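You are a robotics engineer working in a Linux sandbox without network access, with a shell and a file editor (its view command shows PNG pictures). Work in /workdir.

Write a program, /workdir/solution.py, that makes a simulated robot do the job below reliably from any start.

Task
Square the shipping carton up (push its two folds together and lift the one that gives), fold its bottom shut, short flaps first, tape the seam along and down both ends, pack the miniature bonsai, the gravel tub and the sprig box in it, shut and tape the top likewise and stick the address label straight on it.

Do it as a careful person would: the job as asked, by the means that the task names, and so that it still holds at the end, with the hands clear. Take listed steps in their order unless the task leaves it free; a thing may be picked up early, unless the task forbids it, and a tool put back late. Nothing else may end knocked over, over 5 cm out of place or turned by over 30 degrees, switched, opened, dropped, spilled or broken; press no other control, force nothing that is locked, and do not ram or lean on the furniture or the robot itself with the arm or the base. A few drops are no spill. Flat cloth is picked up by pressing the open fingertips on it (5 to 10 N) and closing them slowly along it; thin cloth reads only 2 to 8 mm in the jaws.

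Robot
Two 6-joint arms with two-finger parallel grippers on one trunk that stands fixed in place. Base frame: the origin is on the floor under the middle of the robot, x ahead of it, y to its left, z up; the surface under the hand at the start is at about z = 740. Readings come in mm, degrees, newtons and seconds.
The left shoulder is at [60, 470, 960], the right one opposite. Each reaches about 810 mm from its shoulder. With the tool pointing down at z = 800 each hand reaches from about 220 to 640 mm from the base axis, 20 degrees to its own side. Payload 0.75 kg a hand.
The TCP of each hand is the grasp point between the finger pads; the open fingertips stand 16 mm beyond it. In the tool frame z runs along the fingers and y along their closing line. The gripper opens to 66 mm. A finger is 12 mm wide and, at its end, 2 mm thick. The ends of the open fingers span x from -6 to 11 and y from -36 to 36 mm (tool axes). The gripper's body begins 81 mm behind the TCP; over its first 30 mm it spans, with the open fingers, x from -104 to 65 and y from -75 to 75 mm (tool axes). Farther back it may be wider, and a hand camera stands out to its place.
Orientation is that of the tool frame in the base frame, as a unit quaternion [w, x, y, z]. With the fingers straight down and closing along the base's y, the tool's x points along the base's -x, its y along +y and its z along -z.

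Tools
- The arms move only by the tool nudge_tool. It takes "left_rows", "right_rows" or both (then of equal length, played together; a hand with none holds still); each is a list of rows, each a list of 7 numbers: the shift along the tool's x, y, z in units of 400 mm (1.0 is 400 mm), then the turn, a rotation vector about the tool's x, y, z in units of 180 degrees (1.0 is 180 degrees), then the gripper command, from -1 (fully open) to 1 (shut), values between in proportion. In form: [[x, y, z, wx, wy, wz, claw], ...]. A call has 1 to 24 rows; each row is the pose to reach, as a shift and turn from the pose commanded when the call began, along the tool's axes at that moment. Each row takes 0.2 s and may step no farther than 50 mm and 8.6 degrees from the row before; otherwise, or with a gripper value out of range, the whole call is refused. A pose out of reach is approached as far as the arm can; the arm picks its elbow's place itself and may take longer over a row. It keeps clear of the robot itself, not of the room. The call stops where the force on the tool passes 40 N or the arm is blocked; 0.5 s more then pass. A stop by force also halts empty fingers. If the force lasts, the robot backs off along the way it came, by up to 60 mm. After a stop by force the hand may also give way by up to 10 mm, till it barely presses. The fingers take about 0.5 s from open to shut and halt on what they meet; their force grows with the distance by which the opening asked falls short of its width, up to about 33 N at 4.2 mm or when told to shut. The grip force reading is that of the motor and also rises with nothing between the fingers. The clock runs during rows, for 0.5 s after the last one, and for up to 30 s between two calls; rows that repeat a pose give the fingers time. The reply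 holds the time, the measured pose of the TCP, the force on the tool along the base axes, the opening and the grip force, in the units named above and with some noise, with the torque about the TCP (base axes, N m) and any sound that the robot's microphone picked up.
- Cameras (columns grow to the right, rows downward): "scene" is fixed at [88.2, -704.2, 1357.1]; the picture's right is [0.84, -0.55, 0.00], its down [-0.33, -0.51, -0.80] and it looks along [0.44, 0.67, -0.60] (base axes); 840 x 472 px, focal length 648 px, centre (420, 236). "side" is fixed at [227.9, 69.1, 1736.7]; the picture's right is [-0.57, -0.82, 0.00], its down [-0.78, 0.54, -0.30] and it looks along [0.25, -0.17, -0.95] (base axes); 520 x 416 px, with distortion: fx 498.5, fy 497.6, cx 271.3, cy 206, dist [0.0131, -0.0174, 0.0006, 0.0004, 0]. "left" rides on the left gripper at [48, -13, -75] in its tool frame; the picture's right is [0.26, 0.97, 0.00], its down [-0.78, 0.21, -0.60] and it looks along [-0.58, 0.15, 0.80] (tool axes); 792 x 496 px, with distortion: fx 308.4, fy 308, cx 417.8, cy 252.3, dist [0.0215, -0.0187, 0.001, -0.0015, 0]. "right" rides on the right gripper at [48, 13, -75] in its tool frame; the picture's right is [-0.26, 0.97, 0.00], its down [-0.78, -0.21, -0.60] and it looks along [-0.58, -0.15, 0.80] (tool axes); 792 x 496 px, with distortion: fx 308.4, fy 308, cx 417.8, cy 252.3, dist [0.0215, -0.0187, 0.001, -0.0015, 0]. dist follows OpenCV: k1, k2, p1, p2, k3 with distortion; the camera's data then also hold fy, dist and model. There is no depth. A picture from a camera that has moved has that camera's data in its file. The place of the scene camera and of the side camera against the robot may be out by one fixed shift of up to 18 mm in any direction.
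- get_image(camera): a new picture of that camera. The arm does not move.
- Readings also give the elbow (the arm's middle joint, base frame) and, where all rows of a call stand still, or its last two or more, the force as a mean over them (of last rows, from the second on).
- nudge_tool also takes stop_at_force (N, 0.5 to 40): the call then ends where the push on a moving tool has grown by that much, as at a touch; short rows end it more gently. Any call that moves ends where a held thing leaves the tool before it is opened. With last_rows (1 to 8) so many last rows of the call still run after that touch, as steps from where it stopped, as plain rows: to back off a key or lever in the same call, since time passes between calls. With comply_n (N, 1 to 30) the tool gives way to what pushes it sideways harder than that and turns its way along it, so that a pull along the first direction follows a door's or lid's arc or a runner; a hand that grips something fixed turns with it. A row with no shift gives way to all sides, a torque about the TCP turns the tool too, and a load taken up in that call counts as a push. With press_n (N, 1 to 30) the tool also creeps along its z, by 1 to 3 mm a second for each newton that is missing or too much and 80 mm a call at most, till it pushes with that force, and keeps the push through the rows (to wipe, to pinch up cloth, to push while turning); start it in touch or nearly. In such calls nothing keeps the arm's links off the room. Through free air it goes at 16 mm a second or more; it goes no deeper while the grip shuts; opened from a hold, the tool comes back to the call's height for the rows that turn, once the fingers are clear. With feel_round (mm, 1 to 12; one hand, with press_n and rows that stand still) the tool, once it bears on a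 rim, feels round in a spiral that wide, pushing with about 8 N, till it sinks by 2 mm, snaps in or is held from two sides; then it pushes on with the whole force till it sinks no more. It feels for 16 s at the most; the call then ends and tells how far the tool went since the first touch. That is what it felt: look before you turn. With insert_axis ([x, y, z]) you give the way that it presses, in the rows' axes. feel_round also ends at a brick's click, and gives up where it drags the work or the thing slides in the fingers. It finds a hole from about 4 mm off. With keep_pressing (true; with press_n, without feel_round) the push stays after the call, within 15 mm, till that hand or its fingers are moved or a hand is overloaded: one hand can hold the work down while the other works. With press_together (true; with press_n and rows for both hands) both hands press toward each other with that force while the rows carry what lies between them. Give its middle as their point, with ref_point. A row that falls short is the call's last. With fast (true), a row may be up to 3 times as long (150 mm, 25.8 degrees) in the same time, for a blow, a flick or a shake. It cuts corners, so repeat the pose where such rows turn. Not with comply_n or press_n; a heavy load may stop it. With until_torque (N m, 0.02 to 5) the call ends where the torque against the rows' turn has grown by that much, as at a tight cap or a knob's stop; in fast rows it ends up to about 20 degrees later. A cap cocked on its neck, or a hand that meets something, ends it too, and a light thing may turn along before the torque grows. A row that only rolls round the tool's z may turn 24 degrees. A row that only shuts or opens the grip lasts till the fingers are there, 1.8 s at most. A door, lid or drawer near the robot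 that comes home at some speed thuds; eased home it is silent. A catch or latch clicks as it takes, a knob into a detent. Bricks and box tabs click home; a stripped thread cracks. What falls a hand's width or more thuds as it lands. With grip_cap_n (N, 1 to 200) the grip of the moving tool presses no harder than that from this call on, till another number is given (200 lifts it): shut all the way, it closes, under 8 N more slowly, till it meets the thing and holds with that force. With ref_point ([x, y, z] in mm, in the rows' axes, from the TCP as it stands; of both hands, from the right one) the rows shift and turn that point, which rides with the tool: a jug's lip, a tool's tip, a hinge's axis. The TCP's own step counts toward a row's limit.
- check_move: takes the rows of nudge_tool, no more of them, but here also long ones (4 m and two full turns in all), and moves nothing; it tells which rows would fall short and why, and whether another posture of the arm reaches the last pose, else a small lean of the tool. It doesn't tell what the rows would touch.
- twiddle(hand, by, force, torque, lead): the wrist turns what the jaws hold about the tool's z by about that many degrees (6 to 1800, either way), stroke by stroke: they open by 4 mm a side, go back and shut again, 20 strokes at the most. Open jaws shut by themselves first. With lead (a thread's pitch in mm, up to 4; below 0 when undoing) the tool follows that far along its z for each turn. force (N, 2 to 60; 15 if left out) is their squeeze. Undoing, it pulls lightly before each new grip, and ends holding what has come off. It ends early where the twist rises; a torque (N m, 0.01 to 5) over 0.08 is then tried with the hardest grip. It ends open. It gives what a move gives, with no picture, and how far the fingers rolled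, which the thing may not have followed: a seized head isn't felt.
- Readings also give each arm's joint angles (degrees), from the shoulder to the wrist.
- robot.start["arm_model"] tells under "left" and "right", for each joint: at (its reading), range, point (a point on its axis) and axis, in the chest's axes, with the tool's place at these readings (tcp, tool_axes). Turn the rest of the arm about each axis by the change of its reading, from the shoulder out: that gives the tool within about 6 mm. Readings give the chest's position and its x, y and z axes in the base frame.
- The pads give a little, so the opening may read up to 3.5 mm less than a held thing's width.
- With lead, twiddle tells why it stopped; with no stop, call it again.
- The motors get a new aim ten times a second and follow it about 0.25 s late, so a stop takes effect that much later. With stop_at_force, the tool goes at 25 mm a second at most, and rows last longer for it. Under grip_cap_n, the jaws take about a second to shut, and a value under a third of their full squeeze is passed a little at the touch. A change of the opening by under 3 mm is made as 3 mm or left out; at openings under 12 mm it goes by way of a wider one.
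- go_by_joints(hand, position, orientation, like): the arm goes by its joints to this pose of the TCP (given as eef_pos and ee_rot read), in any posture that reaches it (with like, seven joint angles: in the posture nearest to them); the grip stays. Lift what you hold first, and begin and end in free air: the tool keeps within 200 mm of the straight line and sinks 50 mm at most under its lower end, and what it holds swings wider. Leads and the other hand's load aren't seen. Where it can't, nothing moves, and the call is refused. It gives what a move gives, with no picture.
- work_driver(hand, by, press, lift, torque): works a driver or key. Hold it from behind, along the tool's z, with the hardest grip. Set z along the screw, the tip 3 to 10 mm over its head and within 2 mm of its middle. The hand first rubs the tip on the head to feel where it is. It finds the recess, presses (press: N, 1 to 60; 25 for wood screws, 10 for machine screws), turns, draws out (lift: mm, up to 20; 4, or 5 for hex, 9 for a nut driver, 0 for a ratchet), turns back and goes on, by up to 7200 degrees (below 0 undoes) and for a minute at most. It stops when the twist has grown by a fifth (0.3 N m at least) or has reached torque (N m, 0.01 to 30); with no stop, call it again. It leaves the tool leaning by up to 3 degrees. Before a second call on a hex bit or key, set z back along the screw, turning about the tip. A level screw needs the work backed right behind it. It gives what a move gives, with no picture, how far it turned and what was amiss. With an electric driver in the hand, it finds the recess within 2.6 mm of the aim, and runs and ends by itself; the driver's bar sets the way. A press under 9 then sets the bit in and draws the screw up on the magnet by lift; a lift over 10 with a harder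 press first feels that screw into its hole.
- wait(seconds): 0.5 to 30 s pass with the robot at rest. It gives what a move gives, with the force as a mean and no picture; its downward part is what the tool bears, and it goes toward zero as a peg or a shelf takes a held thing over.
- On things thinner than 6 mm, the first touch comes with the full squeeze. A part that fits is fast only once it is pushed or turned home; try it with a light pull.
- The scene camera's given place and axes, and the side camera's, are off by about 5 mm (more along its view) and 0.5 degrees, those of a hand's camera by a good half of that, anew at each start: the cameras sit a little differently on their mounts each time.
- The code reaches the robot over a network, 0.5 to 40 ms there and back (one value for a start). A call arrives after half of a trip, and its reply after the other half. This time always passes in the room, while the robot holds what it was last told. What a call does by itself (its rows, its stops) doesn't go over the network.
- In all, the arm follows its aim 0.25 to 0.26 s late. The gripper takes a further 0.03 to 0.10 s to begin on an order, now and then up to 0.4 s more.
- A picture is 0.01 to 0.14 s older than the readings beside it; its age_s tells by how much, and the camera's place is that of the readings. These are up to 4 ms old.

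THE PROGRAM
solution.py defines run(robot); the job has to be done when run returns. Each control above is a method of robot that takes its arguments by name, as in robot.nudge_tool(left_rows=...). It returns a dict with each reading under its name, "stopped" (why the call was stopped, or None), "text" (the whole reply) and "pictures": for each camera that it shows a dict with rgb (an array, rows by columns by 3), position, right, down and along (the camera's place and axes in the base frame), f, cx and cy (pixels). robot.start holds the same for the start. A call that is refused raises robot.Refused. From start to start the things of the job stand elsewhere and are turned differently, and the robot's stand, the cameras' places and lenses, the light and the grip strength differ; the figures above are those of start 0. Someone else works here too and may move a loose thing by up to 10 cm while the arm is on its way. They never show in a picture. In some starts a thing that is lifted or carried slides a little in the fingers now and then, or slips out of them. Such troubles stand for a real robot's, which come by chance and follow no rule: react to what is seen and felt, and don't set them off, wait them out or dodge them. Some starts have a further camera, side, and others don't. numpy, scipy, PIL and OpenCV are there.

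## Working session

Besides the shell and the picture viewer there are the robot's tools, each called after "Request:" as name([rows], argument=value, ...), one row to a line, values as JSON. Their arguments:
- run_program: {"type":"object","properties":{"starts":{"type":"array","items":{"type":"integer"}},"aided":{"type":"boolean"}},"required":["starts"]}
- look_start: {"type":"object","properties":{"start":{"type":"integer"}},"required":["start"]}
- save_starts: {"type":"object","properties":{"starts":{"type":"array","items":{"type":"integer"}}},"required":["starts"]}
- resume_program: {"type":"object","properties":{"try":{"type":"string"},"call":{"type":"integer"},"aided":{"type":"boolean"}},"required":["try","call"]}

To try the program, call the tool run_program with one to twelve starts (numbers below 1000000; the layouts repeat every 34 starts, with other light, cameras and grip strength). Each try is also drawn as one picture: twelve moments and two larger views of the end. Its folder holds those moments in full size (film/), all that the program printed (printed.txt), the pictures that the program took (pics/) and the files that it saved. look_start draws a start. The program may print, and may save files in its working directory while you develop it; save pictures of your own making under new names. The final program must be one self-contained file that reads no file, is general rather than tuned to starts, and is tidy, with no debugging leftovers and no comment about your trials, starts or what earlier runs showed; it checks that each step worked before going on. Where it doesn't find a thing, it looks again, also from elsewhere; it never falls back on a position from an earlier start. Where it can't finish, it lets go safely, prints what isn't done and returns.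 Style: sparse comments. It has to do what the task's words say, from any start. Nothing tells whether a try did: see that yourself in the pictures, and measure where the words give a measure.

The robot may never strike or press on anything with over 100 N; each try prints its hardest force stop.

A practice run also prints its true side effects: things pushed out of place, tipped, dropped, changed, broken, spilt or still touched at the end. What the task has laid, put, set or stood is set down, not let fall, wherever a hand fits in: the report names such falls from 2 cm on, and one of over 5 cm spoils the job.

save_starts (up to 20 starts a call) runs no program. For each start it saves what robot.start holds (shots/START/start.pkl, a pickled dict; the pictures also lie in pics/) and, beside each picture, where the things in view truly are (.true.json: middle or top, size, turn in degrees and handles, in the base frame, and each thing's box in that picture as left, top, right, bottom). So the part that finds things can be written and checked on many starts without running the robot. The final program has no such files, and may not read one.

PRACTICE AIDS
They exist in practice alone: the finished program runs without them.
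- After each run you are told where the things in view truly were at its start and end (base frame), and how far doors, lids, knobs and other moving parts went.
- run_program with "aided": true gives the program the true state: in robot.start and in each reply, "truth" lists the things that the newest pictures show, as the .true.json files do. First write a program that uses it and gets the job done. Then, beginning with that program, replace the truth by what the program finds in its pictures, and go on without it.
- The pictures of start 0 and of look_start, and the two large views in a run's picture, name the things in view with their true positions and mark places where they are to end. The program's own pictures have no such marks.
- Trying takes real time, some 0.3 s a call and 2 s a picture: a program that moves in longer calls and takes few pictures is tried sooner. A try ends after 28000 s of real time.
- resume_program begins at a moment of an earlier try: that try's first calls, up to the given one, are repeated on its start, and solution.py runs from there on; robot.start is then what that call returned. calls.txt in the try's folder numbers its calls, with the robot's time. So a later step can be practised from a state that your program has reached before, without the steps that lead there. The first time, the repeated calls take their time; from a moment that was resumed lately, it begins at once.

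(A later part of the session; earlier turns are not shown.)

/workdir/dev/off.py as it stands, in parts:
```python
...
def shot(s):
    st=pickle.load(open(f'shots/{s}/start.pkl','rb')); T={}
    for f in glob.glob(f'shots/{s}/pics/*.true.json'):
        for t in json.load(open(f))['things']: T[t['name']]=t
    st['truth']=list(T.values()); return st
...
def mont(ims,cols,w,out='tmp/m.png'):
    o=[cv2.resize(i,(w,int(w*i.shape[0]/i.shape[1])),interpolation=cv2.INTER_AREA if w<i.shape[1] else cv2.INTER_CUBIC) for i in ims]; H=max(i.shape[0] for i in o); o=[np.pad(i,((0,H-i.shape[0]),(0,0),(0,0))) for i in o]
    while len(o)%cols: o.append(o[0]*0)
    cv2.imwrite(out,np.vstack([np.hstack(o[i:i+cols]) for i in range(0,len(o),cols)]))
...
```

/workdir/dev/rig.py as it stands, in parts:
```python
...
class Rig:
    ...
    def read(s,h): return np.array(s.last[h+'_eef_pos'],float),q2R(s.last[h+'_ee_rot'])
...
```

```bash
cd /workdir && for f in dev/turn.py dev/splay.py dev/pack.py dev/x_lab.py dev/aid.py dev/dry.py mk last mo; do echo "#### $f"; cat $f; done
```

```text
#### dev/turn.py
DIAG=np.degrees(np.arctan2(78.5,113.5))
def cage(h,c,head,th,way,first,out=0.,gap=56,pitch=22):
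    e=np.array([np.cos(np.radians(head)),np.sin(np.radians(head)),0]); M=ex(e*np.radians(th*way)); s=SIDE[h]; n=-e*s
    R=M@orient(head+(0 if h=='left' else 180),pitch*np.cos(np.radians(th)),first[h]); side=M@np.cross(UP,n)
    return c-n*(138-gap/2*np.cos(np.radians(20.6))+out)+side*gap/2*np.sin(np.radians(20.6))*SKEW-R[:,2]*16-R[:,0]*6*np.clip((R[:,0]@n)*5,-1,1),R,gap
SKEW=-1
def turn(b,B,c2,h2):
    c0=B.at(0,0,-11); h0=B.head-DIAG; c2=np.array([*c2,740+68.]); best=[]
    def path(h,way,first):
        P=[cage(h,c0+UP*z,h0,0,way,first) for z in(0,15,30,50)]
        for t in np.linspace(0,1,31)[1:]:
            c=c0+(c2-c0)*t; c[2]=911+30*np.sin(np.pi*t)-25*t*t; P.append(cage(h,c,h0+(h2-h0)*t,180*t,way,first))
        return P+[cage(h,c2+UP*z,h2,180,way,first) for z in(55,35,20,10,4,0)]
    for way in(1,-1):
        o=[max(((posture(h,path(h,way,{h:f}))[0],f) for f in(0,180))) for h in HANDS]; print(way,o); best.append((min(o)[0],way,{h:x[1] for h,x in zip(HANDS,o)}))
    _,way,first=max(best,key=lambda x:x[0]); P={h:path(h,way,first) for h in HANDS}
    for h in HANDS: travel(b,h,*cage(h,c0,h0,0,way,first,45),P[h])
    b.play({h:b.line(h,cage(h,c0,h0,0,way,first,5)[0],step=15) for h in HANDS}); b.settle(*HANDS)
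    for i,j in((0,1),(1,4),(4,14),(14,24),(24,34),(34,40)):
        n=unit(P['right'][j-1][0]-P['left'][j-1][0])
        for h in HANDS: b.push[h]=-n*SIDE[h]*6+UP*.6
        b.play({h:P[h][i:j]*(3 if j==1 else 1) for h in HANDS})
    S(b,'down','scene')
    for h in HANDS: b.push[h]=np.zeros(3)
    b.play({h:b.line(h,cage(h,c2,h2,180,way,first,60)[0]+UP*25,step=12) for h in HANDS}); S(b,'turned','scene')
#### dev/splay.py
def top_pinch(B,h,a,back=0.,lean=35.,roll=0):
    k='k' if h=='left' else 'f'; o=B.side(k)[0]; al,le=np.radians([a,lean]); up=UP*np.cos(al)-o*np.sin(al); z=-SIDE[h]*B.d*np.sin(le)-up*np.cos(le)
    R=frame(z,np.cross(up,-SIDE[h]*B.d))@rz(np.radians(roll)); return B.flap(k,a,66,0,np.interp(lean,[35,55],[20,45])*SIDE[h])+up*back,R
def splay(b,B,T):
    world(b,B); how={}
    def path(h,k): return [top_pinch(B,h,0,35,*k),top_pinch(B,h,0,0,*k)]+[top_pinch(Box(B.c+(T.c-B.c)*t,B.head+(T.head-B.head)*t,797.2),h,0,0,*k) for t in np.linspace(0,1,9)[1:]]+[top_pinch(T,h,a,0,*k) for a in range(-5,-46,-5)]
    for h in HANDS:
        how[h]=max(((le,r) for le in(25,35,45,55) for r in(0,180)),key=lambda k:min(posture(h,path(h,k))[0],20)-k[0]*.05); print(h,how[h],posture(h,path(h,how[h])))
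    P={h:path(h,how[h]) for h in HANDS}
    for h in HANDS: travel(b,h,*P[h][0],44,P[h])
    b.settle(*HANDS); b.play({h:b.line(h,*P[h][1],step=15) for h in HANDS}); b.settle(*HANDS); b.play({h:[b.aim(h)+(0,)]*4 for h in HANDS}); S(b,'pinch','scene')
    b.play({h:[x+(0,) for x in P[h][2:10]] for h in HANDS}); S(b,'moved','scene')
    for i,j in((10,14),(14,19)):
        for h in HANDS: o=T.side('k' if h=='left' else 'f')[0]; b.push[h]=o*3-UP*2; b.twist[h]=np.cross(UP,o)*.35
        b.play({h:[x+(0,) for x in P[h][i:j]] for h in HANDS}); S(b,f'a{j}','scene')
    b.wait(5)
    for h in HANDS: b.push[h]=np.zeros(3); b.twist[h]=np.zeros(3)
    b.play({h:[x+(0,) for x in P[h][17:12:-1]] for h in HANDS}); b.play({h:[b.aim(h)+(24,)]*3 for h in HANDS})
    b.play({h:b.line(h,*top_pinch(T,h,-20,50,*how[h]),step=15) for h in HANDS}); S(b,'splayed','scene')
#### dev/pack.py
ITEMS={'sprig box':dict(grip=36,u=-38,off=20,lean=0,turn=0,floor=747.5),'gravel tub':dict(grip=58,u=74,off=0,lean=16,turn=180,floor=747.5),'miniature bonsai':dict(grip=34,u=15,off=0,lean=2,turn=180,floor=743.5)}
def down(head,lean):
    d=np.array([np.cos(np.radians(head)),np.sin(np.radians(head)),0]); z=-UP*np.cos(np.radians(lean))-d*np.sin(np.radians(lean))
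    return frame(z,np.cross(UP,d)),d
def pack(b,B,name):
    h='left'; it=ITEMS[name]; t=truth(b)[name]; c=np.array([*t['centre'][:2],TABLE+it['grip']]); world(b,B)
    for n in ITEMS:
        x=truth(b).get(n)
        if x and n!=name: b.things[n]=block(x['centre'],x['yaw'],x['size'])
    R1,_=down(B.head+it['turn'],it['lean']); p1=B.at(it['u'],0,0); p1[2]=it['floor']+it['grip']
    def grasp(head):
        R,d=down(head,it['lean']); return c+d*it['off'],R
    def score(head):
        p,R=grasp(head); m,q=posture(h,[(p,R),(p+UP*120,R)])
        return -99 if q is None else min(m,15)+min(clearance(b,h,q,66)[0],10)-abs(q[5]-ik(h,p1,R1)[5])*.02
    head=max([t['yaw'],t['yaw']+180] if it['off'] else range(0,360,15),key=score); p,R=grasp(head); print(name,head,score(head),posture(h,[(p1+UP*170,R1),(p1,R1)]))
    travel(b,h,p+UP*95,R,66,[(p,R)]); b.settle(h); S(b,'over','left',[h])
    if np.linalg.norm(truth(b)[name]['centre'][:2]-c[:2])>3: return pack(b,B,name)
    b.move(h,p,step=15); b.settle(h); b.grip(h,0,6,grip_cap_n=10); print(b.last['left_opening'],b.last['left_grasp_force'])
    b.push[h]=UP*1.; b.move(h,p+UP*110,step=20); S(b,'lifted','left',[h]); print(truth(b).get(name)['centre'])
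    b.load[h]=np.array([[0,0,it['grip']-25,40.]]); top=p1-B.d*(12 if it['u']>50 else 0); top[2]=942+it['grip']; R2=next(R for R in(ex(-B.v*np.radians(a))@R1 for a in range(0,40,3)) if posture(h,[(top,R)])[0]>5); travel(b,h,top,R2,None,[(p1,R1)]); b.settle(h); S(b,'above','left',[h])
    b.move(h,p1+UP*85,R1,step=25); b.settle(h); b.move(h,p1+UP*3,step=10); S(b,'in','left',[h]); print(truth(b).get(name)); b.move(h,p1-UP*3); S(b,'set','left',[h])
    b.grip(h,66,3,grip_cap_n=200); b.load.pop(h); b.move(h,p1+UP*85,step=25); b.move(h,top,R2,step=25); S(b,'out','left',[h]); x=truth(b).get(name); print(x and ((np.array(x['centre'])-B.c)@np.stack([B.d,B.v,UP],1),x['tilt'],x['yaw']))
#### dev/x_lab.py
def LB(b,tag,cams=('scene',),hands=HANDS):
    for c in cams: b.look(c)
    S(b,tag,None,hands); t=truth(b).get('address label'); B=b.B
    if t: x=t['centre']-B.c; print('    uvz',np.array([x@B.d,x@B.v,x[2]-57.2]),'yaw',t['yaw'],t['tilt'],np.array(t['foot_top_z'])-B.c[2]-57.2,b.last['left_opening'])
def main(b):
    h='left'; b.look('scene'); B=b.B=tbox(b); print(B.c,B.head); world(b,B,60); b.load={'left':np.array([(0,0,50,45),(0,20,90,45)],float)}; V=-22
    R=orient(B.head,20,-90); lay=lambda z,back=0:(B.at(57-np.sqrt(97**2-min(z,52)**2)-back,V,57.2+z)-R[:,2]*16,R)
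    travel(b,h,*lay(110),None,[lay(4)]); b.load={}; b.move(h,*lay(65)); b.settle(h); LB(b,'over',['left','scene'],[h])
    for z in(50,35,20,6): b.move(h,*lay(z),step=4); b.settle(h,tries=1); LB(b,f'z{z}',['left','scene'],[h])
    r='right'; RR=max((orient(B.head+180,72,ro) for ro in(0,180)),key=lambda R:posture(r,[(B.at(u,V,75),R) for u in(60,-60)])[0]); print(posture(r,[(B.at(u,V,75),RR) for u in(60,-60)]))
    rub=lambda u,z=0:(B.at(u,V,57.2+2+z)-RR[:,2]*16,RR)
    travel(b,r,*rub(48,50),30,[rub(-55)]); b.move(r,*rub(48,8)); b.settle(r); b.push[r]=-UP*5; b.move(r,*rub(48)); LB(b,'press',['right','scene'])
    b.move(r,*rub(-10),step=6); LB(b,'rub',['right','scene'])
    b.move(h,*lay(9),12); b.grip(h,12); LB(b,'open',['left','scene'])
    for k in(12,25,60): b.move(h,*lay(9,k),step=5); LB(b,f'back{k}',['left','scene'])
    b.move(h,*lay(80,110)); b.move(r,*rub(-54),step=6); LB(b,'rub2',['right','scene'])
    b.push[r]=np.zeros(3); b.move(r,*rub(-54,80)); LB(b,'up',['right','scene'])
#### dev/aid.py
np.set_printoptions(suppress=True,linewidth=170,precision=1)
DQ={7:{'left':[.57,-.08,.19,-1.95,.07,-.21],'right':[-1.09,.26,.15,4.09,-1.73,1.7]},1:{'left':[.08,.22,-.36,-.13,.24,3.56],'right':[-.11,-.09,.37,.55,-.93,.25]}}
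def truth(b):
    T={}
    for n,kw,r in b.r.log[::-1]:
        if 'truth' in r: return {t['name'].replace('shipping carton ','').replace('shipping ',''):t for t in r['truth']}
def show(b,tag,hands=HANDS,more=()):
    T=truth(b); o=f'{tag} #{len([l for l in b.r.log if l[0] not in("note","start")])}'
    for h in hands: o+=f' {h[0]}:{b.pose(h)[0].round()} e{(b.pose(h)[0]-b.aim(h)[0]).round()} F{b.force(h).round()} o{b.last[h+"_opening"]:.0f}'
    ang=' '.join(''.join(w[0] if w!='back' else 'k' for w in n.split()[:2])+'%d'%T[n]['now'] for n in sorted(T) if 'now' in T[n] and (abs(T[n]['now'])>=1))
    c=T.get('carton'); o+=' | '+ang+(f" C{np.array(c['centre']).astype(int)} y{c['yaw']:.0f} t{c['tilt']}" if c else '')
    for m in more:
        if m in T: o+=f" {m}{np.array(T[m]['centre']).astype(int)} y{T[m].get('yaw')} t{T[m].get('tilt')}"
    x={k:str(v)[:70] for k,v in b.last.items() if k=="stopped" and v or 'sound' in k or 'hear' in k}
    print(o,x or '')
SNAP={}
def ncall(b): return OFFSET+len([l for l in b.r.log if l[0] not in("note","start")])
def snap(b): SNAP[ncall(b)]=pickle.dumps({k:v for k,v in b.__dict__.items() if k not in('r','last','seen','B')})
def run(robot):
    import sys,traceback,base64
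    old=sys.stdout; sys.stdout=open('out.txt','w')
    robot=Log(robot); b=Rig(robot)
    if STATE: b.__dict__.update(pickle.loads(base64.b64decode(STATE)))
    try: main(b)
    except Exception: print(traceback.format_exc(limit=-3))
    finally: robot.save(); snap(b); pickle.dump((OFFSET,SNAP),open('state.pkl','wb')); sys.stdout.close(); sys.stdout=old
def tilt(head,down):
    a=np.radians(down); return unit(head)*np.cos(a)-UP*np.sin(a)
def best(h,p,z,y):
    c=[frame(z,y),frame(z,-np.array(y))]
    return max(c,key=lambda R:-999 if ik(h,p,R) is None else -abs(ik(h,p,R)[5]))
def camlook(h,eye,target,roll=0.,axis=(-.3,0,.95)):
    ax=unit([axis[0],axis[1]-.1*SIDE[h],axis[2]]); d=unit(np.array(target,float)-eye); bestv=None
    A=frame(ax,[0,1,0])
    for a in range(0,360,15):
        R=frame(d,np.cross(d,[.3,.2,1]))@rz(np.radians(a))@A.T; p=eye-R@[48,13*SIDE[h],-75]; q=ik(h,p,R)
        if q is None or q[4]<15 or abs(q[3])>150: continue
        sc=-abs(q[5]-roll)-max(0,40-q[2])*5
        if bestv is None or sc>bestv[0]: bestv=(sc,p,R)
    return bestv[1:]
def ang(b):
    T=truth(b); return ' '.join(''.join(w[0] if w!='back' else 'k' for w in n.split()[:2])+'%.1f'%T[n]['now'] for n in sorted(T) if 'now' in T[n] and abs(T[n]['now'])>=.1 and n!='back wall')
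def S(b,tag,cam=None,hands=HANDS):
    if cam: b.look(cam)
    snap(b); T=truth(b); o=f'{tag} #{ncall(b)}'
    I=lambda x:','.join('%d'%round(v) for v in x)
    for h in hands: o+=f' {h[0]}:{I(b.pose(h)[0])} e{I(b.miss(h))} F{I(b.force(h))}'
    c=T.get('carton'); print(o,'|',ang(b),f"C{I(c['centre'])} y{c['yaw']:.0f} t{c['tilt']}" if c else '',{k:str(v)[:70] for k,v in b.last.items() if k=="stopped" and v or 'sound' in k or 'hear' in k} or '')
def lowtip(R,gap): return R[:,2]*16-np.sign(R[2,1])*R[:,1]*(gap/2+2)
def cframe(b):
    t=truth(b)['carton']; a=np.radians(t['yaw']); d=np.array([np.cos(a),np.sin(a),0]); return np.array([*t['centre'][:2],TABLE]),d,np.cross(UP,d)
def path_margin(h,path,dq=0):
    q=ik(h,*path[0][:2]); m=99
    for p,R,*_ in path:
        q=ik(h,np.array(p,float),R,q) if q is not None else None
        if q is None: return -99
        m=min(m,margin(q-dq),abs(q[4])-12,trunk_gap(h,p,R))
    return m
def rolls(h,pts,z,y):
    return max([frame(z,y),frame(z,-np.array(y))],key=lambda R:path_margin(h,[(p,R) for p in pts]))
def tipz(b,h,gap=66): p,R=b.pose(h); return (p+lowtip(R,gap))[2]
def begin(b,s=7):
    b.dq={h:np.array(v) for h,v in DQ[s].items()}
    for h in HANDS: b.anchor(h)
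def tube(b):
    T=truth(b); t=T['carton']; a=np.radians(t['yaw']); d=np.array([np.cos(a),np.sin(a),0])
    th=[T[n]['now'] if n!='back wall' else 180-T[n]['now'] for n in('left wall','right wall','back wall') if n in T]
    return np.array(t['centre'],float),d,np.cross(UP,d),th[0]
def pick_roll(h,make):
    return max((make(1),make(-1)),key=lambda P:path_margin(h,P))
#### dev/dry.py
# kinematic mock: python3 dev/dry.py [start] [run call]
import sys,pickle,json,glob,os,numpy as np
sys.path.insert(0,'/workdir'); exec(open('/workdir/dev/base.py').read())
S=sys.argv[1] if len(sys.argv)>1 else '7'
import solution
class Mock:
    class Refused(Exception): pass
    def __init__(s):
        if len(sys.argv)>2:
            L=[l for l in load(glob.glob(f'/workdir/runs/{sys.argv[1]}*')[0]) if l[0]!='note']; k=int(sys.argv[2])-solution.BASE; st=dict(L[0][2]); 
            for l in L[:k+1]:
                pics=dict(st['pictures'],**l[2]['pictures']); st.update(l[2]); st['pictures']=pics
            s.start=st
        else:
            s.start=pickle.load(open(f'/workdir/shots/{S}/start.pkl','rb')); T={}
            for f in glob.glob(f'/workdir/shots/{S}/pics/*.true.json'):
                for t in json.load(open(f))['things']: T[t['name']]=t
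            s.start['truth']=list(T.values())
        s.st=dict(s.start,stopped=None,text=''); s.n=0
    def out(s): s.n+=1; return dict(s.st,pictures={})
    def nudge_tool(s,**kw):
        for h in HANDS:
            rows=kw.get(h+'_rows')
            if not rows: continue
            assert len(rows)<=24
            p0,R0=np.array(s.st[h+'_eef_pos']),q2R(s.st[h+'_ee_rot']); q=q6(s.st,h)
            for r in rows:
                p,R=p0+R0@np.array(r[:3])*400,R0@ex(np.array(r[3:6])*np.pi); q=ik(h,p,R,q)
                assert q is not None and margin(q)>=0,(h,p,q)
                if trunk_gap(h,p,R)<0: print('near trunk',h,p.round(),round(trunk_gap(h,p,R)),file=sys.stderr)
            s.st[h+'_eef_pos']=list(p); s.st[h+'_ee_rot']=R2q(R); s.st[h+'_joint angles']=[q[0],q[1],0,*q[2:]]; s.st[h+'_opening']=33*(1-r[6])
        return s.out()
    def get_image(s,camera): return dict(s.out(),pictures={camera:s.start['pictures'].get(camera) or list(s.start['pictures'].values())[0]})
    def go_by_joints(s,hand,position,orientation,like=None):
        q=ik(hand,np.array(position),q2R(orientation),None if like is None else np.array(like[:2]+like[3:])); s.st[hand+'_eef_pos']=position; s.st[hand+'_ee_rot']=orientation; s.st[hand+'_joint angles']=[q[0],q[1],0,*q[2:]]; return s.out()
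    def wait(s,seconds): return s.out()
    def check_move(s,**kw): return s.out()
import solution; os.chdir('/workdir/tmp'); m=Mock(); solution.run(m)
t=open('out.txt').read(); i=t.find('Traceback'); print('dry ok, calls',m.n) if i<0 else print(t[max(0,i-200):i]+'\n'.join(l for l in t[i:].split('\n') if '~~' not in l and '^^' not in l))
#### mk
#!/usr/bin/env python3
import sys,glob,pickle,base64,subprocess,os
os.chdir('/workdir'); f,*a=sys.argv[1:]; st=''; off=base=0
if len(a)>1:
    d=glob.glob(f'runs/{a[0]}*')[0]; off=int(a[1]); L=pickle.load(open(d+'/log.pkl','rb'))
    base=len([l for l in open(d+'/calls.txt') if l.strip()])-len([l for l in L if l[0] not in('note','start')])
    try: st=base64.b64encode(pickle.load(open(d+'/state.pkl','rb'))[1][off]).decode()
    except Exception as e: print('no snapshot',repr(e)[:50])
open('solution.py','w').write(f'STATE={st!r}; OFFSET={off}; BASE={base}\n'+''.join(open(x).read() for x in['dev/base.py','dev/rig.py','dev/aid.py','dev/geo.py']+f.split('+')))
o=subprocess.run(['python3','dev/dry.py']+a,capture_output=True,text=True); t=o.stderr.split('\n')
print('\n'.join([l for l in t if 'near trunk' in l][:2]+[l for l in t if l and 'near trunk' not in l][-6:]+[o.stdout.strip()]))
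#### last
#!/bin/bash
d=$(ls -d /workdir/runs/* | tail -${1:-1} | head -1); echo $d; grep -v '^ *$' $d/out.txt | cut -c1-${2:-220}
#### mo
#!/usr/bin/env python3
# mo PATTERN[,PATTERN] [cols] [tilewidth] [crop x0,y0,x1,y1 | -] [slice a:b:c] [run offset or name]
import sys,glob,cv2,numpy as np,os
a=sys.argv[1:]+[None]*6; cv2.imwrite("/workdir/tmp/m.png",np.zeros((8,8,3),np.uint8))
runs=sorted(glob.glob('/workdir/runs/*'))
d=runs[-1] if not a[5] else (runs[-int(a[5])] if a[5].isdigit() else '/workdir/runs/'+a[5])
fs=sorted(set(f for p in a[0].split(',') for f in (glob.glob(f'{d}/film/*.png') if p=='film' else glob.glob(f'{d}/{p[1:]}*.*g') if p[0]=='@' else glob.glob(f'{d}/pics/*{p}*.png'))))
if a[4] and a[4]!='-': fs=fs[slice(*[int(x) if x else None for x in a[4].split(':')])]
cols=int(a[1] or 4); W=int(a[2] or 400); o=[]
for f in fs:
    im=cv2.imread(f)
    if a[3] and a[3]!='-': x0,y0,x1,y1=map(int,a[3].split(',')); im=im[y0:y1,x0:x1]
    im=cv2.resize(im,(W,int(W*im.shape[0]/im.shape[1])),interpolation=cv2.INTER_AREA if W<im.shape[1] else cv2.INTER_CUBIC)
    cv2.putText(im,os.path.basename(f)[:-4],(2,12),0,.42,(0,0,0),3); cv2.putText(im,os.path.basename(f)[:-4],(2,12),0,.42,(0,255,255),1); o.append(im)
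H=max(i.shape[0] for i in o); o=[np.pad(i,((0,H-i.shape[0]),(0,0),(0,0))) for i in o]
while len(o)%cols and len(o)>cols: o.append(o[0]*0)
im=np.vstack([np.hstack(o[i:i+cols]) for i in range(0,len(o),cols)]); cv2.imwrite('/workdir/tmp/m.png',im); print(d,len(fs),im.shape)
```

```bash
cd /workdir && for f in dev/rig.py dev/geo.py; do echo "#### $f"; cat $f; done; grep -n "def ex\|def rz\|def rot\|def tip\|def Rt\|def tool" -A2 dev/base.py
```

```text
#### dev/rig.py
TABLE=740.
UP=np.array([0,0,1.])
STIFF=np.array([72,160,136,100,60,20.])
def grip_value(mm): return float(np.clip(1-mm/33.,-1,1))
def gravity(h,q):
    T,R,P,A=chain(h,q); S,E,W=P[0],P[2],P[3]; t=np.zeros(6)
    for m,c,n in((.8,S+.68*(E-S),2),(.75,E+.6*(W-E),3),(.95,W+.5*(T-W),6)):
        t[:n]+=(np.cross(c-P[:n],[0,0,-9.81*m/1000])*A[:n]).sum(1)
    return t
def slack(h,q):
    G=gravity(h,q)
    return G*[0,.135,.15,.3,.15,0],np.array([.21,.2+.05*abs(G[1]),.42,.1,.1,.22])
class Rig:
    def __init__(s,robot):
        s.r=robot; s.last=robot.start
        s.dq={h:np.zeros(6) for h in HANDS}
        s.cmd={h:s.read(h) for h in HANDS}
        s.bias={h:np.zeros(6) for h in HANDS}; s.way={h:np.zeros(6) for h in HANDS}
        s.push={h:np.zeros(3) for h in HANDS}; s.twist={h:np.zeros(3) for h in HANDS}; s.goal={}
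        s.gap={h:(66. if s.last[h+'_opening']>60 else s.last[h+'_opening']) if s.last[h+'_grasp_force']<8 else 0. for h in HANDS}
    def read(s,h): return np.array(s.last[h+'_eef_pos'],float),q2R(s.last[h+'_ee_rot'])
    def q(s,h):
        q=q6(s.last,h); p,R=s.read(h); a,A=fk(h,q); J=jac(h,q); J[:3]*=5
        return q+s.dq[h]+np.degrees(np.linalg.solve(J.T@J+.01*np.eye(6),J.T@np.r_[(p-a)/200,rv(R@A.T)]))
    def pose(s,h): return fk(h,s.q(h))
    def aim(s,h): return s.goal.get(h) or s.pose(h)
    def force(s,h): return np.array(s.last[h+'_force'],float)
    def joints(s,h,path):
        q=s.q(h); out=[]
        for p,R,*_ in path:
            q=ik(h,np.array(p,float),R,q)
            if q is None or margin(q-s.dq[h])<0 or abs(q[4])<8: raise ValueError(f'{h} hand cannot reach {np.round(p)} {q}')
            out.append(q)
        return out
    def play(s,paths,**kw):
        n=max(len(v) for v in paths.values()); nom={}
        for h,v in paths.items():
            v=v+[v[-1]]*(n-len(v)); at=s.q(h); nom[h]=[]; Q=s.joints(h,v); s.goal[h]=v[-1][:2]
            for q,(_,_,g) in zip(Q,v):
                sag,rub=slack(h,q); go=np.abs(q-at)>.06
                s.way[h]=np.where(go,np.sign(q-at),s.way[h]*.7); at=np.where(go,q,at)
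                c=q-s.dq[h]-sag+rub*s.way[h]+s.bias[h]+np.degrees(jac(h,q).T@np.r_[s.push[h],s.twist[h]]/STIFF)
                nom[h].append(fk(h,np.clip(c,QLO+.3,QHI-.3))+(g,))
        rows={h:[] for h in paths}; prev={h:s.cmd[h] for h in paths}
        for k in range(n):
            m=max(max(np.linalg.norm(nom[h][k][0]-prev[h][0])/49,np.linalg.norm(rv(prev[h][1].T@nom[h][k][1]))/np.radians(8.4)) for h in paths)
            m=max(1,int(np.ceil(m)))
            for h in paths:
                p,R,g=nom[h][k]; p0,R0=prev[h]; w=rv(R0.T@R)
                rows[h]+=[(p0+(p-p0)*j/m,R0@ex(w*j/m),g) for j in range(1,m+1)]; prev[h]=(p,R)
        n=len(next(iter(rows.values()))); per=int(np.ceil(n/np.ceil(n/24)))
        for i in range(0,n,per):
            args={}
            for h in paths:
                p0,R0=s.cmd[h]; args[h+'_rows']=[]
                for p,R,g in rows[h][i:i+per]:
                    if g is not None: s.gap[h]=g
                    args[h+'_rows'].append([float(v) for v in(*(R0.T@(p-p0)/400),*(rv(R0.T@R)/np.pi),grip_value(s.gap[h]))])
                s.cmd[h]=(p,R)
            s.last=s.r.nudge_tool(**args,**kw)
            why=s.last['stopped'] or next((l for l in s.last['text'].split('\n') if 'out of reach' in l),None)
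            if why:
                print('  !',why)
                for h in HANDS:
                    if h in paths or h in why: s.cmd[h]=s.read(h); s.goal.pop(h,0); s.bias[h][:]=0; s.push[h]=np.zeros(3); s.twist[h]=np.zeros(3)
                return why
    def line(s,h,p,R=None,g=None,step=40.,start=None,n=None):
        p0,R0=start or s.aim(h); R=R0 if R is None else R; p=np.array(p,float); w=rv(R0.T@R)
        n=n or int(max(1,np.ceil(np.linalg.norm(p-p0)/step),np.ceil(np.degrees(np.linalg.norm(w))/7)))
        return [(p0+(p-p0)*k/n,R0@ex(w*k/n),g) for k in range(1,n+1)]
    def jline(s,h,p,R,g=None,like=None):
        q0=s.q(h); q1=ik(h,np.array(p,float),R,like)
        if q1 is None: raise ValueError(f'{h} hand cannot reach {np.round(p)}')
        q1[[3,5]]=(q1[[3,5]]+180)%360-180
        ts=np.linspace(0,1,60); P=[fk(h,q0+(q1-q0)*t) for t in ts]
        c=np.r_[0,np.cumsum([max(np.linalg.norm(b[0]-a[0])/42,np.linalg.norm(rv(a[1].T@b[1]))/np.radians(7.3),np.abs(q1-q0).max()/59/12) for a,b in zip(P,P[1:])])]
        n=max(1,int(np.ceil(c[-1]))); s.bias[h][:]=0
        return [fk(h,q0+(q1-q0)*t)+(g,) for t in np.interp(np.arange(1,n+1)/n*c[-1],c,ts)]
    def move(s,h,p,R=None,g=None,step=40.,**kw): return s.play({h:s.line(h,p,R,g,step)},**kw)
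    def jmove(s,h,p,R,g=None,like=None): return s.play({h:s.jline(h,p,R,g,like)})
    def miss(s,h): return s.pose(h)[0]-s.aim(h)[0]
    def learn(s,h,gain=.85,most=1.5):
        e=ik(h,*s.aim(h),s.q(h))-s.q(h); s.bias[h]=np.clip(s.bias[h]+gain*e,-most,most)
    def settle(s,*hands,tol=1.,tries=4,most=1.5):
        for _ in range(tries):
            off=[h for h in hands if np.linalg.norm(s.miss(h))>tol]
            if not off: return True
            for h in off: s.learn(h,most=most)
            if s.play({h:[s.aim(h)+(None,)] for h in off}): return False
    def anchor(s,h):
        q=s.q(h); c=q-s.dq[h]-slack(h,q)[0]; p,R=fk(h,c); s.goal[h]=s.pose(h)
        s.last=s.r.go_by_joints(hand=h,position=[float(x) for x in p],orientation=R2q(R),like=[float(x) for x in(c[0],c[1],0,*c[2:])]); s.cmd[h]=(p,R)
    def grip(s,h,g,n=3,**kw): return s.play({h:[s.aim(h)+(g,)]*n},**kw)
    def wait(s,t): s.last=s.r.wait(seconds=t)
    def look(s,name):
        r=s.r.get_image(camera=name); s.seen=r; return Cam(r['pictures'][name])
#### dev/geo.py
def hand_dist(h,p,R,gap,P,fingers=True):
    x,y,z=((P-p)@R).T
    def box(x0,x1,y0,y1,z0,z1):
        e=np.stack([np.maximum(x0-x,x-x1),np.maximum(y0-y,y-y1),np.maximum(z0-z,z-z1)])
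        return np.linalg.norm(np.maximum(e,0),axis=0)+np.minimum(e.max(0),0)
    c=13*SIDE[h]; D=[box(-32,32,-75,75,-95,-75),box(-38,30,-35,35,-215,-85),box(-110,-38,-25,25,-130,-97),box(32,65,c-22,c+22,-100,-72)]
    if fingers:
        k=np.clip(16-z,0,64); D.append(box(-6-.3*k,6+.3*k,-99,99,-75,16)*0+np.max([.96*(np.abs(x)-6-.3*k),gap/2-np.abs(y),.94*(np.abs(y)-gap/2-2-.36*k),z-16,-75-z],0))
    return np.min(D,0).min()
def sheet(o,a,b,n=9.):
    s=np.linspace(0,1,int(np.linalg.norm(a)/n)+2); t=np.linspace(0,1,int(np.linalg.norm(b)/n)+2)
    return (o+s[:,None,None]*a+t[None,:,None]*b).reshape(-1,3)
class Box:
    def __init__(s,c,head,mid):
        s.c=np.array([c[0],c[1],mid],float); a=np.radians(head); s.d=np.array([np.cos(a),np.sin(a),0]); s.v=np.cross(UP,s.d); s.head=head
    def at(s,u,v,z): return s.c+s.d*u+s.v*v+UP*z
    def side(s,k):
        return {'l':(-s.d,111.8,51.8,143),'r':(s.d,111.8,51.8,143),'f':(-s.v,76.8,55.7,215),'k':(s.v,76.8,55.7,215)}[k]
    def flap(s,k,deg,r,off=0.,along=0.):
        o,w,z,_=s.side(k); a=np.radians(deg); t=s.v if k in 'lr' else s.d
        return s.c+o*w+UP*z+r*(UP*np.cos(a)-o*np.sin(a))+off*(o*np.cos(a)+UP*np.sin(a))+t*along
    def flap_pts(s,k,deg,n=9.):
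        w=s.side(k)[3]; o=s.flap(k,deg,0,0,-w/2); return sheet(o,s.flap(k,deg,76.3,0,-w/2)-o,s.flap(k,deg,0,0,w/2)-o,n)
    def wall_pts(s,k):
        w=s.side(k)[3]+7; o=s.flap(k,0,0,0,-w/2); return sheet(o,-UP*111,s.flap(k,0,0,0,w/2)-o)
def orient(head,down,roll):
    z=tilt([np.cos(np.radians(head)),np.sin(np.radians(head)),0],down); return frame(z,[-np.sin(np.radians(head)),np.cos(np.radians(head)),0])@rz(np.radians(roll))
def reach_margin(h,path):
    q=ik(h,*path[0][:2]); m=99
    for p,R,*_ in path:
        q=ik(h,np.array(p,float),R,q) if q is not None else None
        if q is None: return -99
        m=min(m,margin(q),abs(q[4])-12,trunk_gap(h,p,R),(q[2]-2)*0+(592-np.linalg.norm(p-R[:,2]*199.6-[60,-470*SIDE[h],960]))*.7)
    return m
def tbox(b):
    T=truth(b); t=T['carton']; a=np.radians(t['yaw']); v=np.array([-np.sin(a),np.cos(a),0]); c=np.array(t['centre'],float)
    if sum((np.array(x['centre'])-c)@v for n,x in T.items() if 'wall' in n or 'flap' in n)<0: v=-v
    m=next(((np.array(T[x]['centre'])+T[y]['centre'])/2 for x,y in(('carton','back wall'),('left wall','right wall')) if x in T and y in T),c+v*76.8)
    return Box(m,np.degrees(a)%180-180,c[2]+.3)
def tip(p,R): return p-R[:,2]*16
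def edge(B,k,a,R,beyond=22,along=0.,gap=0):
    o=B.side(k)[0]; f=unit(R[:,2]*[1,1,0]); p=B.flap(k,a,76.3,0,along)+f*beyond-R[:,2]*16; P=B.flap_pts(k,a,3); P=P[np.linalg.norm(P-p,axis=1)<60]; lo,hi=-30,40
    for z in np.arange(40,-30,-.5):
        if hand_dist('left',p+UP*z,R,gap,P)<1.75: return p+UP*z
def chains(h,Q):
    s=SIDE[h]; Q=np.radians(Q); E=lambda a,t:Rot.from_euler(a,t[:,None]).as_matrix()
    S=np.array([60,-470.*s,960]); R2=E('z',s*Q[:,0])@E('y',Q[:,1]); R3=R2@E('y',Q[:,2]-np.pi/2)
    elbow=S+R2@[60,0,300]; wrist=elbow+R3@[300,0,0]; R6=R3@E('x',s*Q[:,3])@E('y',Q[:,4])@E('x',s*Q[:,5])
    return S,elbow,wrist,wrist+R6@[199.6,0,0],R6@TOOL
def hand_balls(h,gap):
    g=gap/2; B=[(0,s*(g+y),z,r) for s in(-1,1) for y,z,r in((1,12,6),(4,0,11),(8,-18,17),(12,-40,24),(12,-62,26))]
    B+=[(x,y,-85,18) for x in(-17,17) for y in(-60,-30,0,30,60)]
    return np.array(B+[(-5,0,-115,42),(0,0,-160,42),(0,0,-200,45),(-90,0,-113,35),(-55,0,-110,25),(50,13*SIDE[h],-85,25)],float)
def arm_balls(h,Q,gap,load=None):
    S,E,W,T,R=chains(h,np.atleast_2d(Q)); B=hand_balls(h,gap)
    if load is not None: B=np.vstack([B,load])
    t=np.linspace(0,.85,5)[None,:,None]
    P=np.concatenate([T[:,None]+B[:,:3]@R.transpose(0,2,1),E[:,None]+(W-E)[:,None]*t,S+(E-S)[:,None]*t[:,2:]],1)
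    return P,np.r_[B[:,3],[40]*5,[50]*3]
def block(c,head,size): return np.array(c,float),rz(np.radians(head)),np.array(size,float)/2
def clearance(b,h,Q,gap=None):
    P,r=arm_balls(h,Q,b.gap[h] if gap is None else gap,b.load.get(h)); o='left' if h=='right' else 'right'
    D=[P[...,2]-TABLE,np.maximum(P[...,0]-174,P[...,2]-846)+8]
    for c,R,half in b.things.values():
        e=np.abs((P-c)@R)-half; D.append(np.linalg.norm(np.maximum(e,0),axis=-1)+np.minimum(e.max(-1),0))
    O,ro=arm_balls(o,b.q(o),b.gap[o],b.load.get(o))
    D.append((np.sqrt(np.maximum((P*P).sum(-1)[...,None]-2*P@O[0].T+(O[0]*O[0]).sum(-1),0))-ro).min(-1)-10)
    return (np.min(D,0)-r).min(1)
WEIGHT=np.array([8,8,6,3,4,1.5])
def route(b,h,qa,qb,gap=None,room=25.):
    ca,cb=clearance(b,h,np.array([qa,qb]),gap); span=lambda u,v:np.linalg.norm((u-v)*WEIGHT,axis=-1); rng=np.random.default_rng(1)
    def free(u,v):
        Q=np.linspace(u,v,int(span(u,v)/22)+2)
        need=np.minimum(room,np.minimum(ca-3+.1*span(Q,qa),cb-3+.1*span(Q,qb)))
        return (clearance(b,h,Q,gap)>=need).all()
    if free(qa,qb): return [qa,qb]
    lo=np.maximum(QLO+8,[-60,-80,22,-170,min(16,qa[4],qb[4]),-170]); hi=QHI-8; trees=[[[qa]],[[qb]]]
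    for k in range(1500):
        q=np.clip(qa+(qb-qa)*rng.choice([0,1,rng.random()])+rng.normal(size=6)*[8,12,12,20,15,20]*rng.uniform(.3,1.5+k/200),lo,hi); found=[]
        for T in trees:
            near=min(T,key=lambda w:span(w[-1],q))
            if free(near[-1],q): T.append(near+[q]); found.append(near)
        if len(found)==2: break
    else: raise ValueError(f'no free way for the {h} hand')
    way=found[0]+[q]+found[1][::-1]
    for _ in range(25):
        if len(way)<3: break
        i,j=sorted(rng.choice(len(way)-1,2,replace=False)); u,v=(way[n]+(way[n+1]-way[n])*rng.random() for n in(i,j))
        if free(u,v): way=way[:i+1]+[u,v]+way[j+1:]
    return way
def spare(h,q):
    if q is None: return -99
    p,R=fk(h,q); return min(margin(q),abs(q[4])-10,trunk_gap(h,p,R),(592-np.linalg.norm(p-R[:,2]*199.6-[60,-470*SIDE[h],960]))*.7)
def posture(h,path):
    q=ik(h,np.array(path[0][0],float),path[0][1]); out=[(-99,q)]
    for first in(q,q*[1,1,1,1,-1,1]-np.sign(q)*[0,0,0,180,0,180]) if q is not None else():
        m=99; c=first
        for p,R,*_ in path:
            c=ik(h,np.array(p,float),R,c); m=min(m,spare(h,c))
            if c is None: break
        out.append((m,first))
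    return max(out,key=lambda o:min(o[0],25)+(o[1] is not None and o[1][4]>0))
def hop(b,h,q):
    c=q-b.dq[h]-slack(h,q)[0]; p,R=fk(h,c); b.goal[h]=fk(h,q)
    b.last=b.r.go_by_joints(hand=h,position=[float(x) for x in p],orientation=R2q(R),like=[float(x) for x in(c[0],c[1],0,*c[2:])]); b.cmd[h]=(p,R)
def travel(b,h,p,R,g=None,then=()):
    m,qb=posture(h,[(p,R),*then])
    if m<-2: raise ValueError(f'{h} hand cannot reach {np.round(p)} {m:.0f} {qb}')
    way=route(b,h,b.q(h),qb,max(b.gap[h],g or 0)); Q=np.vstack([np.linspace(u,v,30) for u,v in zip(way,way[1:])]); T,A=chains(h,Q)[3:]
    turn=Rot.from_matrix(A[:-1].transpose(0,2,1)@A[1:]).magnitude()
    c=np.r_[0,np.cumsum(np.max([np.linalg.norm(np.diff(T,axis=0),axis=1)/40,np.degrees(turn)/7.2,np.abs(np.diff(Q,axis=0)).max(1)/11],0)+1e-9)]
    n=int(np.ceil(c[-1])); t=np.arange(1,n+1)/n*c[-1]; b.bias[h][:]=0; b.push[h]=np.zeros(3); b.twist[h]=np.zeros(3)
    rows=[]; side=np.sign(b.q(h)[4]); Q=np.stack([np.interp(t,c,x) for x in Q.T],1)
    for i,q in enumerate(Q):
        if q[4]*side>=9: rows.append(fk(h,q)+(g,)); continue
        why=rows and b.play({h:rows}); rows=[]
        if why: return why
        hop(b,h,q); side=np.sign(q[4])*(abs(q[4])>=9)
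    return b.play({h:rows or [fk(h,qb)+(g,)]})
def world(b,B=None,top=132,gun=True):
    b.things={'card':block((720,-100,870),0,(200,900,270)),'feeder':block((581,220,777),-90,(120,118,76))}
    if not hasattr(b,'load'): b.load={}
    if gun: b.things['gun']=block((464,-456,769),10,(307,125,58))
    if B: b.things['box']=block((*B.c[:2],(TABLE+B.c[2]+top)/2),B.head,(228,158,B.c[2]+top-TABLE))
def comply(b,h): J=jac(h,b.q(h))[:3]; return 1000*J@(J/STIFF).T
def follow(b,paths,most=10.,per=2,gain=.75,note=None):
    n=max(len(v) for v in paths.values())
    for i in range(0,n,per):
        why=b.play({h:v[i:i+per] or v[-1:] for h,v in paths.items()})
        if why: return why
        for h in paths:
            b.push[h][2]=np.clip(b.push[h][2]-gain*b.miss(h)[2]/(comply(b,h)[2,2]+.25),-most,0)
        if note: note(i)
9:def rz(a): c,s=np.cos(a),np.sin(a); return np.array([[c,-s,0],[s,c,0],[0,0,1]])
10-def q2R(q): return Rot.from_quat([q[1],q[2],q[3],q[0]]).as_matrix()
11-def R2q(R): q=Rot.from_matrix(R).as_quat(); return [float(q[3]),float(q[0]),float(q[1]),float(q[2])]
--
13:def ex(w): return Rot.from_rotvec(w).as_matrix()
14-def unit(v): v=np.array(v,float); return v/np.linalg.norm(v)
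15-def frame(z,y):
```

```bash
cd /workdir && cat dev/x_cal.py && sed -n '/class Log/,$p' dev/base.py && cat > tmp/t2.py <<'E'
exec(open('/workdir/dev/off.py').read())
ims=[]
for s in (0,7,14):
    st=shot(s)
    for c in('scene','left','right'): ims.append(st['pictures'][c]['rgb'][...,::-1].copy())
mont(ims,3,560)
print(shot(7)['truth'])
E
python3 tmp/t2.py
```

```text
def path_ok(h,p0,R0,q,p,R):
    w=rv(R0.T@R)
    for t in np.linspace(0,1,15):
        q=ik(h,p0+(p-p0)*t,R0@ex(w*t),q)
        if margin(q)<8 or abs(q[4])<15 or q[2]<25: return None
    return q
class B:
    def __init__(s,robot):
        s.r=robot; s.last=robot.start
        s.cmd={h:(np.array(s.last[h+'_eef_pos']),q2R(s.last[h+'_ee_rot'])) for h in HANDS}
        s.g={'left':-1,'right':-1}
    def move(s,h,p,R,g=None,step=40,**kw):
        if g is not None: s.g[h]=g
        p=np.array(p,float)
        p0,R0=s.cmd[h]; w=rv(R0.T@R)
        n=int(max(1,np.ceil(np.linalg.norm(p-p0)/step),np.ceil(np.degrees(np.linalg.norm(w))/8)))
        rows=[[float(v) for v in list(R0.T@(p-p0)*k/n/400)+list(w*k/n/np.pi)+[s.g[h]]] for k in range(1,n+1)]
        s.last=s.r.nudge_tool(**{h+'_rows':rows},**kw)
        s.cmd[h]=(p,R); s.r.note(h=h,p=p,R=R)
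        return s.last
def run(robot):
    robot=Log(robot); b=B(robot); rng=np.random.default_rng(1)
    T={t['name']:t for t in robot.start['truth']}
    C=np.array(T['shipping carton left wall']['pivot'])
    for h in ('right','left'):
        home=b.cmd[h]
        o='left' if h=='right' else 'right'
        b.move(o,[300,-SIDE[o]*400,1050],frame([0,0,-1],[0,1,0]))
        n=0
        while n<22:
            z=unit([rng.uniform(-.5,1),SIDE[h]*rng.uniform(-.4,1.5),-1]); a=rng.uniform(-2,2)+SIDE[h]*.7
            R=frame(z,[-np.sin(a),np.cos(a),0])
            look=R@unit([-0.3,-SIDE[h]*.12,0.95])
            if look[2]>-.6: continue
            p=C+rng.uniform(-25,25,3)*[1,1,0]-look*rng.uniform(240,340)-R@[48,13*SIDE[h],-75]
            if p[2]<860 or p[0]>C[0]+100 or p[0]<220: continue
            if np.linalg.norm(rv(b.cmd[h][1].T@R))>2.2: continue
            if path_ok(h,*b.cmd[h],q6(b.last,h),p,R) is None: continue
            b.move(h,p,R,g=1); b.r.wait(seconds=0.5); b.r.get_image(camera=h); n+=1
        p,R=b.cmd[h]; b.move(h,[p[0],p[1]-SIDE[h]*60,1000],R)
    robot.save()
class Log:
    def __init__(s,robot): s.r=robot; s.start=robot.start; s.Refused=robot.Refused; s.log=[('start',{},robot.start)]
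    def __getattr__(s,n):
        def f(**kw):
            r=getattr(s.r,n)(**kw); s.log.append((n,kw,r)); return r
        return f
    def note(s,**kw): s.log.append(('note',kw,{}))
    def save(s):
        out=[]
        for n,kw,r in s.log:
            r=dict(r); r['pictures']={c:dict(p,rgb=cv2.imencode('.jpg',p['rgb'],[1,96])[1]) for c,p in r.get('pictures',{}).items()}; out.append((n,kw,r))
        pickle.dump(out,open('log.pkl','wb'))
def load(d):
    L=pickle.load(open(d+'/log.pkl','rb'))
    for n,kw,r in L:
        for p in r['pictures'].values(): p['rgb']=cv2.imdecode(p['rgb'],1)
    return L
class Cam:
    def __init__(s,pic):
        s.rgb=pic['rgb']; s.p=np.array(pic['position'],float)
        U,_,V=np.linalg.svd(np.array([pic['right'],pic['down'],pic['along']],float).T); s.R=U@V
        s.f=np.array([pic['f'],pic.get('fy',pic['f'])]); s.c=np.array([pic['cx'],pic['cy']])-0.5
        s.k=np.array(pic.get('dist',[0]*5),float); s.h,s.w=s.rgb.shape[:2]
    def warp(s,x,y):
        r2=np.minimum(x*x+y*y,3.2); k=s.k; a=1+r2*(k[0]+r2*(k[1]+r2*k[4]))
        return x*a+2*k[2]*x*y+k[3]*(r2+2*x*x),y*a+k[2]*(r2+2*y*y)+2*k[3]*x*y
    def px(s,P):
        X=(np.asarray(P,float)-s.p)@s.R; z=np.maximum(X[...,2],1.)
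        x,y=s.warp(np.clip(X[...,0]/z,-4,4),np.clip(X[...,1]/z,-4,4))
        return np.stack([x,y],-1)*s.f+s.c
    def ray(s,uv):
        d=(np.asarray(uv,float)-s.c)/s.f; x,y=d[...,0].copy(),d[...,1].copy()
        for _ in range(12):
            a,b=s.warp(x,y); x+=d[...,0]-a; y+=d[...,1]-b
        return np.stack([x,y,np.ones_like(x)],-1)@s.R.T
    def at(s,uv,z):
        d=s.ray(uv); return s.p+d*((z-s.p[2])/d[...,2])[...,None]
def truecam(pic,rd,h,dq,mount=(0,0,0,0,0,0)):
    c=Cam(pic); q=q6(rd,h); a,A=fk(h,q); b,B=fk(h,q+dq); m=np.array(mount,float)
    b=b+B@m[:3]; B=B@ex(np.radians(m[3:]))
    c.p=b+B@A.T@(c.p-a); c.R=B@A.T@c.R; return c
def rect(cam,o,u,v,ur,vr,s=2.):
    U,V=np.meshgrid(np.arange(ur[0],ur[1],1/s),np.arange(vr[1],vr[0],-1/s))
    uv=cam.px(np.array(o)+U[...,None]*u+V[...,None]*v).astype(np.float32)
    return cv2.remap(cam.rgb,uv[...,0],uv[...,1],cv2.INTER_CUBIC)
def grid(im,ur,vr,s,d=20):
    im=np.ascontiguousarray(im[...,::-1]); o=im.copy()
    for x in range(int(np.ceil(ur[0]/d))*d,int(ur[1]),d):
        cv2.line(o,(int((x-ur[0])*s),0),(int((x-ur[0])*s),9999),(255,255,255)); 
    for y in range(int(np.ceil(vr[0]/d))*d,int(vr[1]),d):
        cv2.line(o,(0,int((vr[1]-y)*s)),(9999,int((vr[1]-y)*s)),(255,255,255))
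    im=cv2.addWeighted(im,.7,o,.3,0)
    for x in range(int(np.ceil(ur[0]/d))*d,int(ur[1]),d): cv2.putText(im,str(x),(int((x-ur[0])*s)+1,10),0,.35,(0,255,255))
    for y in range(int(np.ceil(vr[0]/d))*d,int(vr[1]),d): cv2.putText(im,str(y),(0,int((vr[1]-y)*s)-2),0,.35,(0,255,255))
    return im
def hull(h,p,R,gap=66.):
    g=gap/2; P=[(x*a,y*b,z) for a in(-1,1) for b in(-1,1) for x,y,z in((6,g+2,16),(25,g+25,-48),(32,75,-75),(32,75,-95),(30,30,-130),(30,35,-200))]
    P+=[(x,y,z) for x in(-110,-70) for y in(-25,25) for z in(-97,-130)]+[(65,13*SIDE[h]+y,z) for y in(-22,22) for z in(-70,-100)]
    return np.array(P,float)@R.T+p
def trunk_gap(h,p,R,gap=66.):
    P=hull(h,p,R,gap); return np.maximum(P[:,0]-174,P[:,2]-846).min()
[{'name': 'shipping carton', 'centre': [450.0, -55.0, 742.0], 'size': [220.0, 111.0, 4.0], 'yaw': -90.0, 'tilt': 0, 'foot_top_z': [740.0, 743.0], 'box': [109, -60, 158, 91]}, {'name': 'miniature bonsai', 'centre': [456.0, 315.0, 783.0], 'size': [54.0, 54.0, 86.0], 'yaw': -162.0, 'tilt': 0, 'foot_top_z': [740.0, 826.0], 'box': [388, 75, 451, 148]}, {'name': 'shipping carton inside', 'top': [400.0, -55.0, 818.0], 'size': [208.0, 138.0], 'yaw': -90.0}, {'name': 'gravel tub', 'centre': [312.0, 283.0, 771.0], 'size': [52.0, 52.0, 62.0], 'yaw': 174.0, 'tilt': 0, 'foot_top_z': [740.0, 802.0], 'box': [391, -88, 450, -61]}, {'name': 'sprig box', 'centre': [315.0, 152.0, 757.0], 'size': [90.0, 50.0, 35.0], 'yaw': -12.0, 'tilt': 0, 'foot_top_z': [740.0, 775.0], 'box': [226, -86, 268, -63]}, {'name': 'address label', 'centre': [555.0, 220.0, 815.0], 'size': [76.0, 114.0, 0.0], 'yaw': -90.0, 'tilt': 0, 'foot_top_z': [814.0, 816.0], 'box': [258, 132, 348, 251]}, {'name': 'shipping carton front bottom flap', 'centre': [356.0, -55.0, 742.0], 'handles': [[326.0, -19.0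, 742.0]], 'moves': 'turns', 'axis': [0.0, 1.0, 0.0], 'pivot': [394.0, -55.0, 742.0], 'now': 0.0, 'shut_open': [90.0, 0.0], 'box': [114, -75, 124, -54]}, {'name': 'shipping carton left bottom flap', 'centre': [360.0, -20.0, 748.0], 'handles': [[330.0, -44.0, 749.0]], 'moves': 'turns', 'axis': [0.0, -1.0, 0.03], 'pivot': [398.0, -20.0, 748.0], 'now': 0.0, 'shut_open': [90.0, 0.0], 'box': [40, -74, 123, -31]}, {'name': 'shipping carton back bottom flap', 'centre': [356.0, -205.0, 751.0], 'handles': [[326.0, -241.0, 751.0]], 'moves': 'turns', 'axis': [0.0, -1.0, 0.0], 'pivot': [394.0, -205.0, 751.0], 'now': 0.0, 'shut_open': [90.0, 0.0]}, {'name': 'shipping carton left wall', 'centre': [450.0, -20.0, 748.0], 'moves': 'turns', 'axis': [-1.0, 0.0, 0.0], 'pivot': [450.0, -95.0, 749.0], 'now': 2.0, 'shut_open': [90.0, 0.0], 'box': [-51, -79, 157, 110]}, {'name': 'shipping carton back wall', 'centre': [450.0, -205.0, 751.0], 'moves': 'turns', 'axis': [-1.0, 0.0, 0.0], 'pivot': [450.0, -315.0, 749.0], 'now': 178.0, 'shut_open': [90.0, 0.0], 'box': [-44, -38, 24, 82]}, {'name': 'label feeder', 'centre': [581.0, 220.0, 777.0], 'size': [120.0, 118.0, 75.0], 'yaw': -90.0, 'tilt': 0, 'foot_top_z': [740.0, 815.0], 'box': [236, 144, 372, 271]}, {'name': 'shipping carton left top flap', 'centre': [540.0, -20.0, 748.0], 'handles': [[570.0, -20.0, 748.0]], 'moves': 'turns', 'axis': [0.0, 1.0, -0.03], 'pivot': [502.0, -20.0, 748.0], 'now': 0.0, 'shut_open': [90.0, 0.0], 'box': [-24, 44, 162, 165]}, {'name': 'shipping carton front top flap', 'centre': [544.0, -55.0, 742.0], 'handles': [[574.0, -55.0, 742.0]], 'moves': 'turns', 'axis': [0.0, -1.0, 0.0], 'pivot': [506.0, -55.0, 742.0], 'now': 0.0, 'shut_open': [90.0, 0.0], 'box': [-25, 49, 165, 167]}, {'name': 'shipping carton back top flap',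 'centre': [544.0, -205.0, 751.0], 'handles': [[574.0, -205.0, 751.0]], 'moves': 'turns', 'axis': [0.0, 1.0, 0.0], 'pivot': [506.0, -205.0, 751.0], 'now': 0.0, 'shut_open': [90.0, 0.0], 'box': [-61, 42, 19, 150]}, {'name': 'red tape gun', 'centre': [464.0, -456.0, 769.0], 'size': [307.0, 125.0, 58.0], 'yaw': 10.0, 'tilt': 0, 'foot_top_z': [740.0, 798.0], 'handles': [[375.0, -489.0, 769.0]]}]
```

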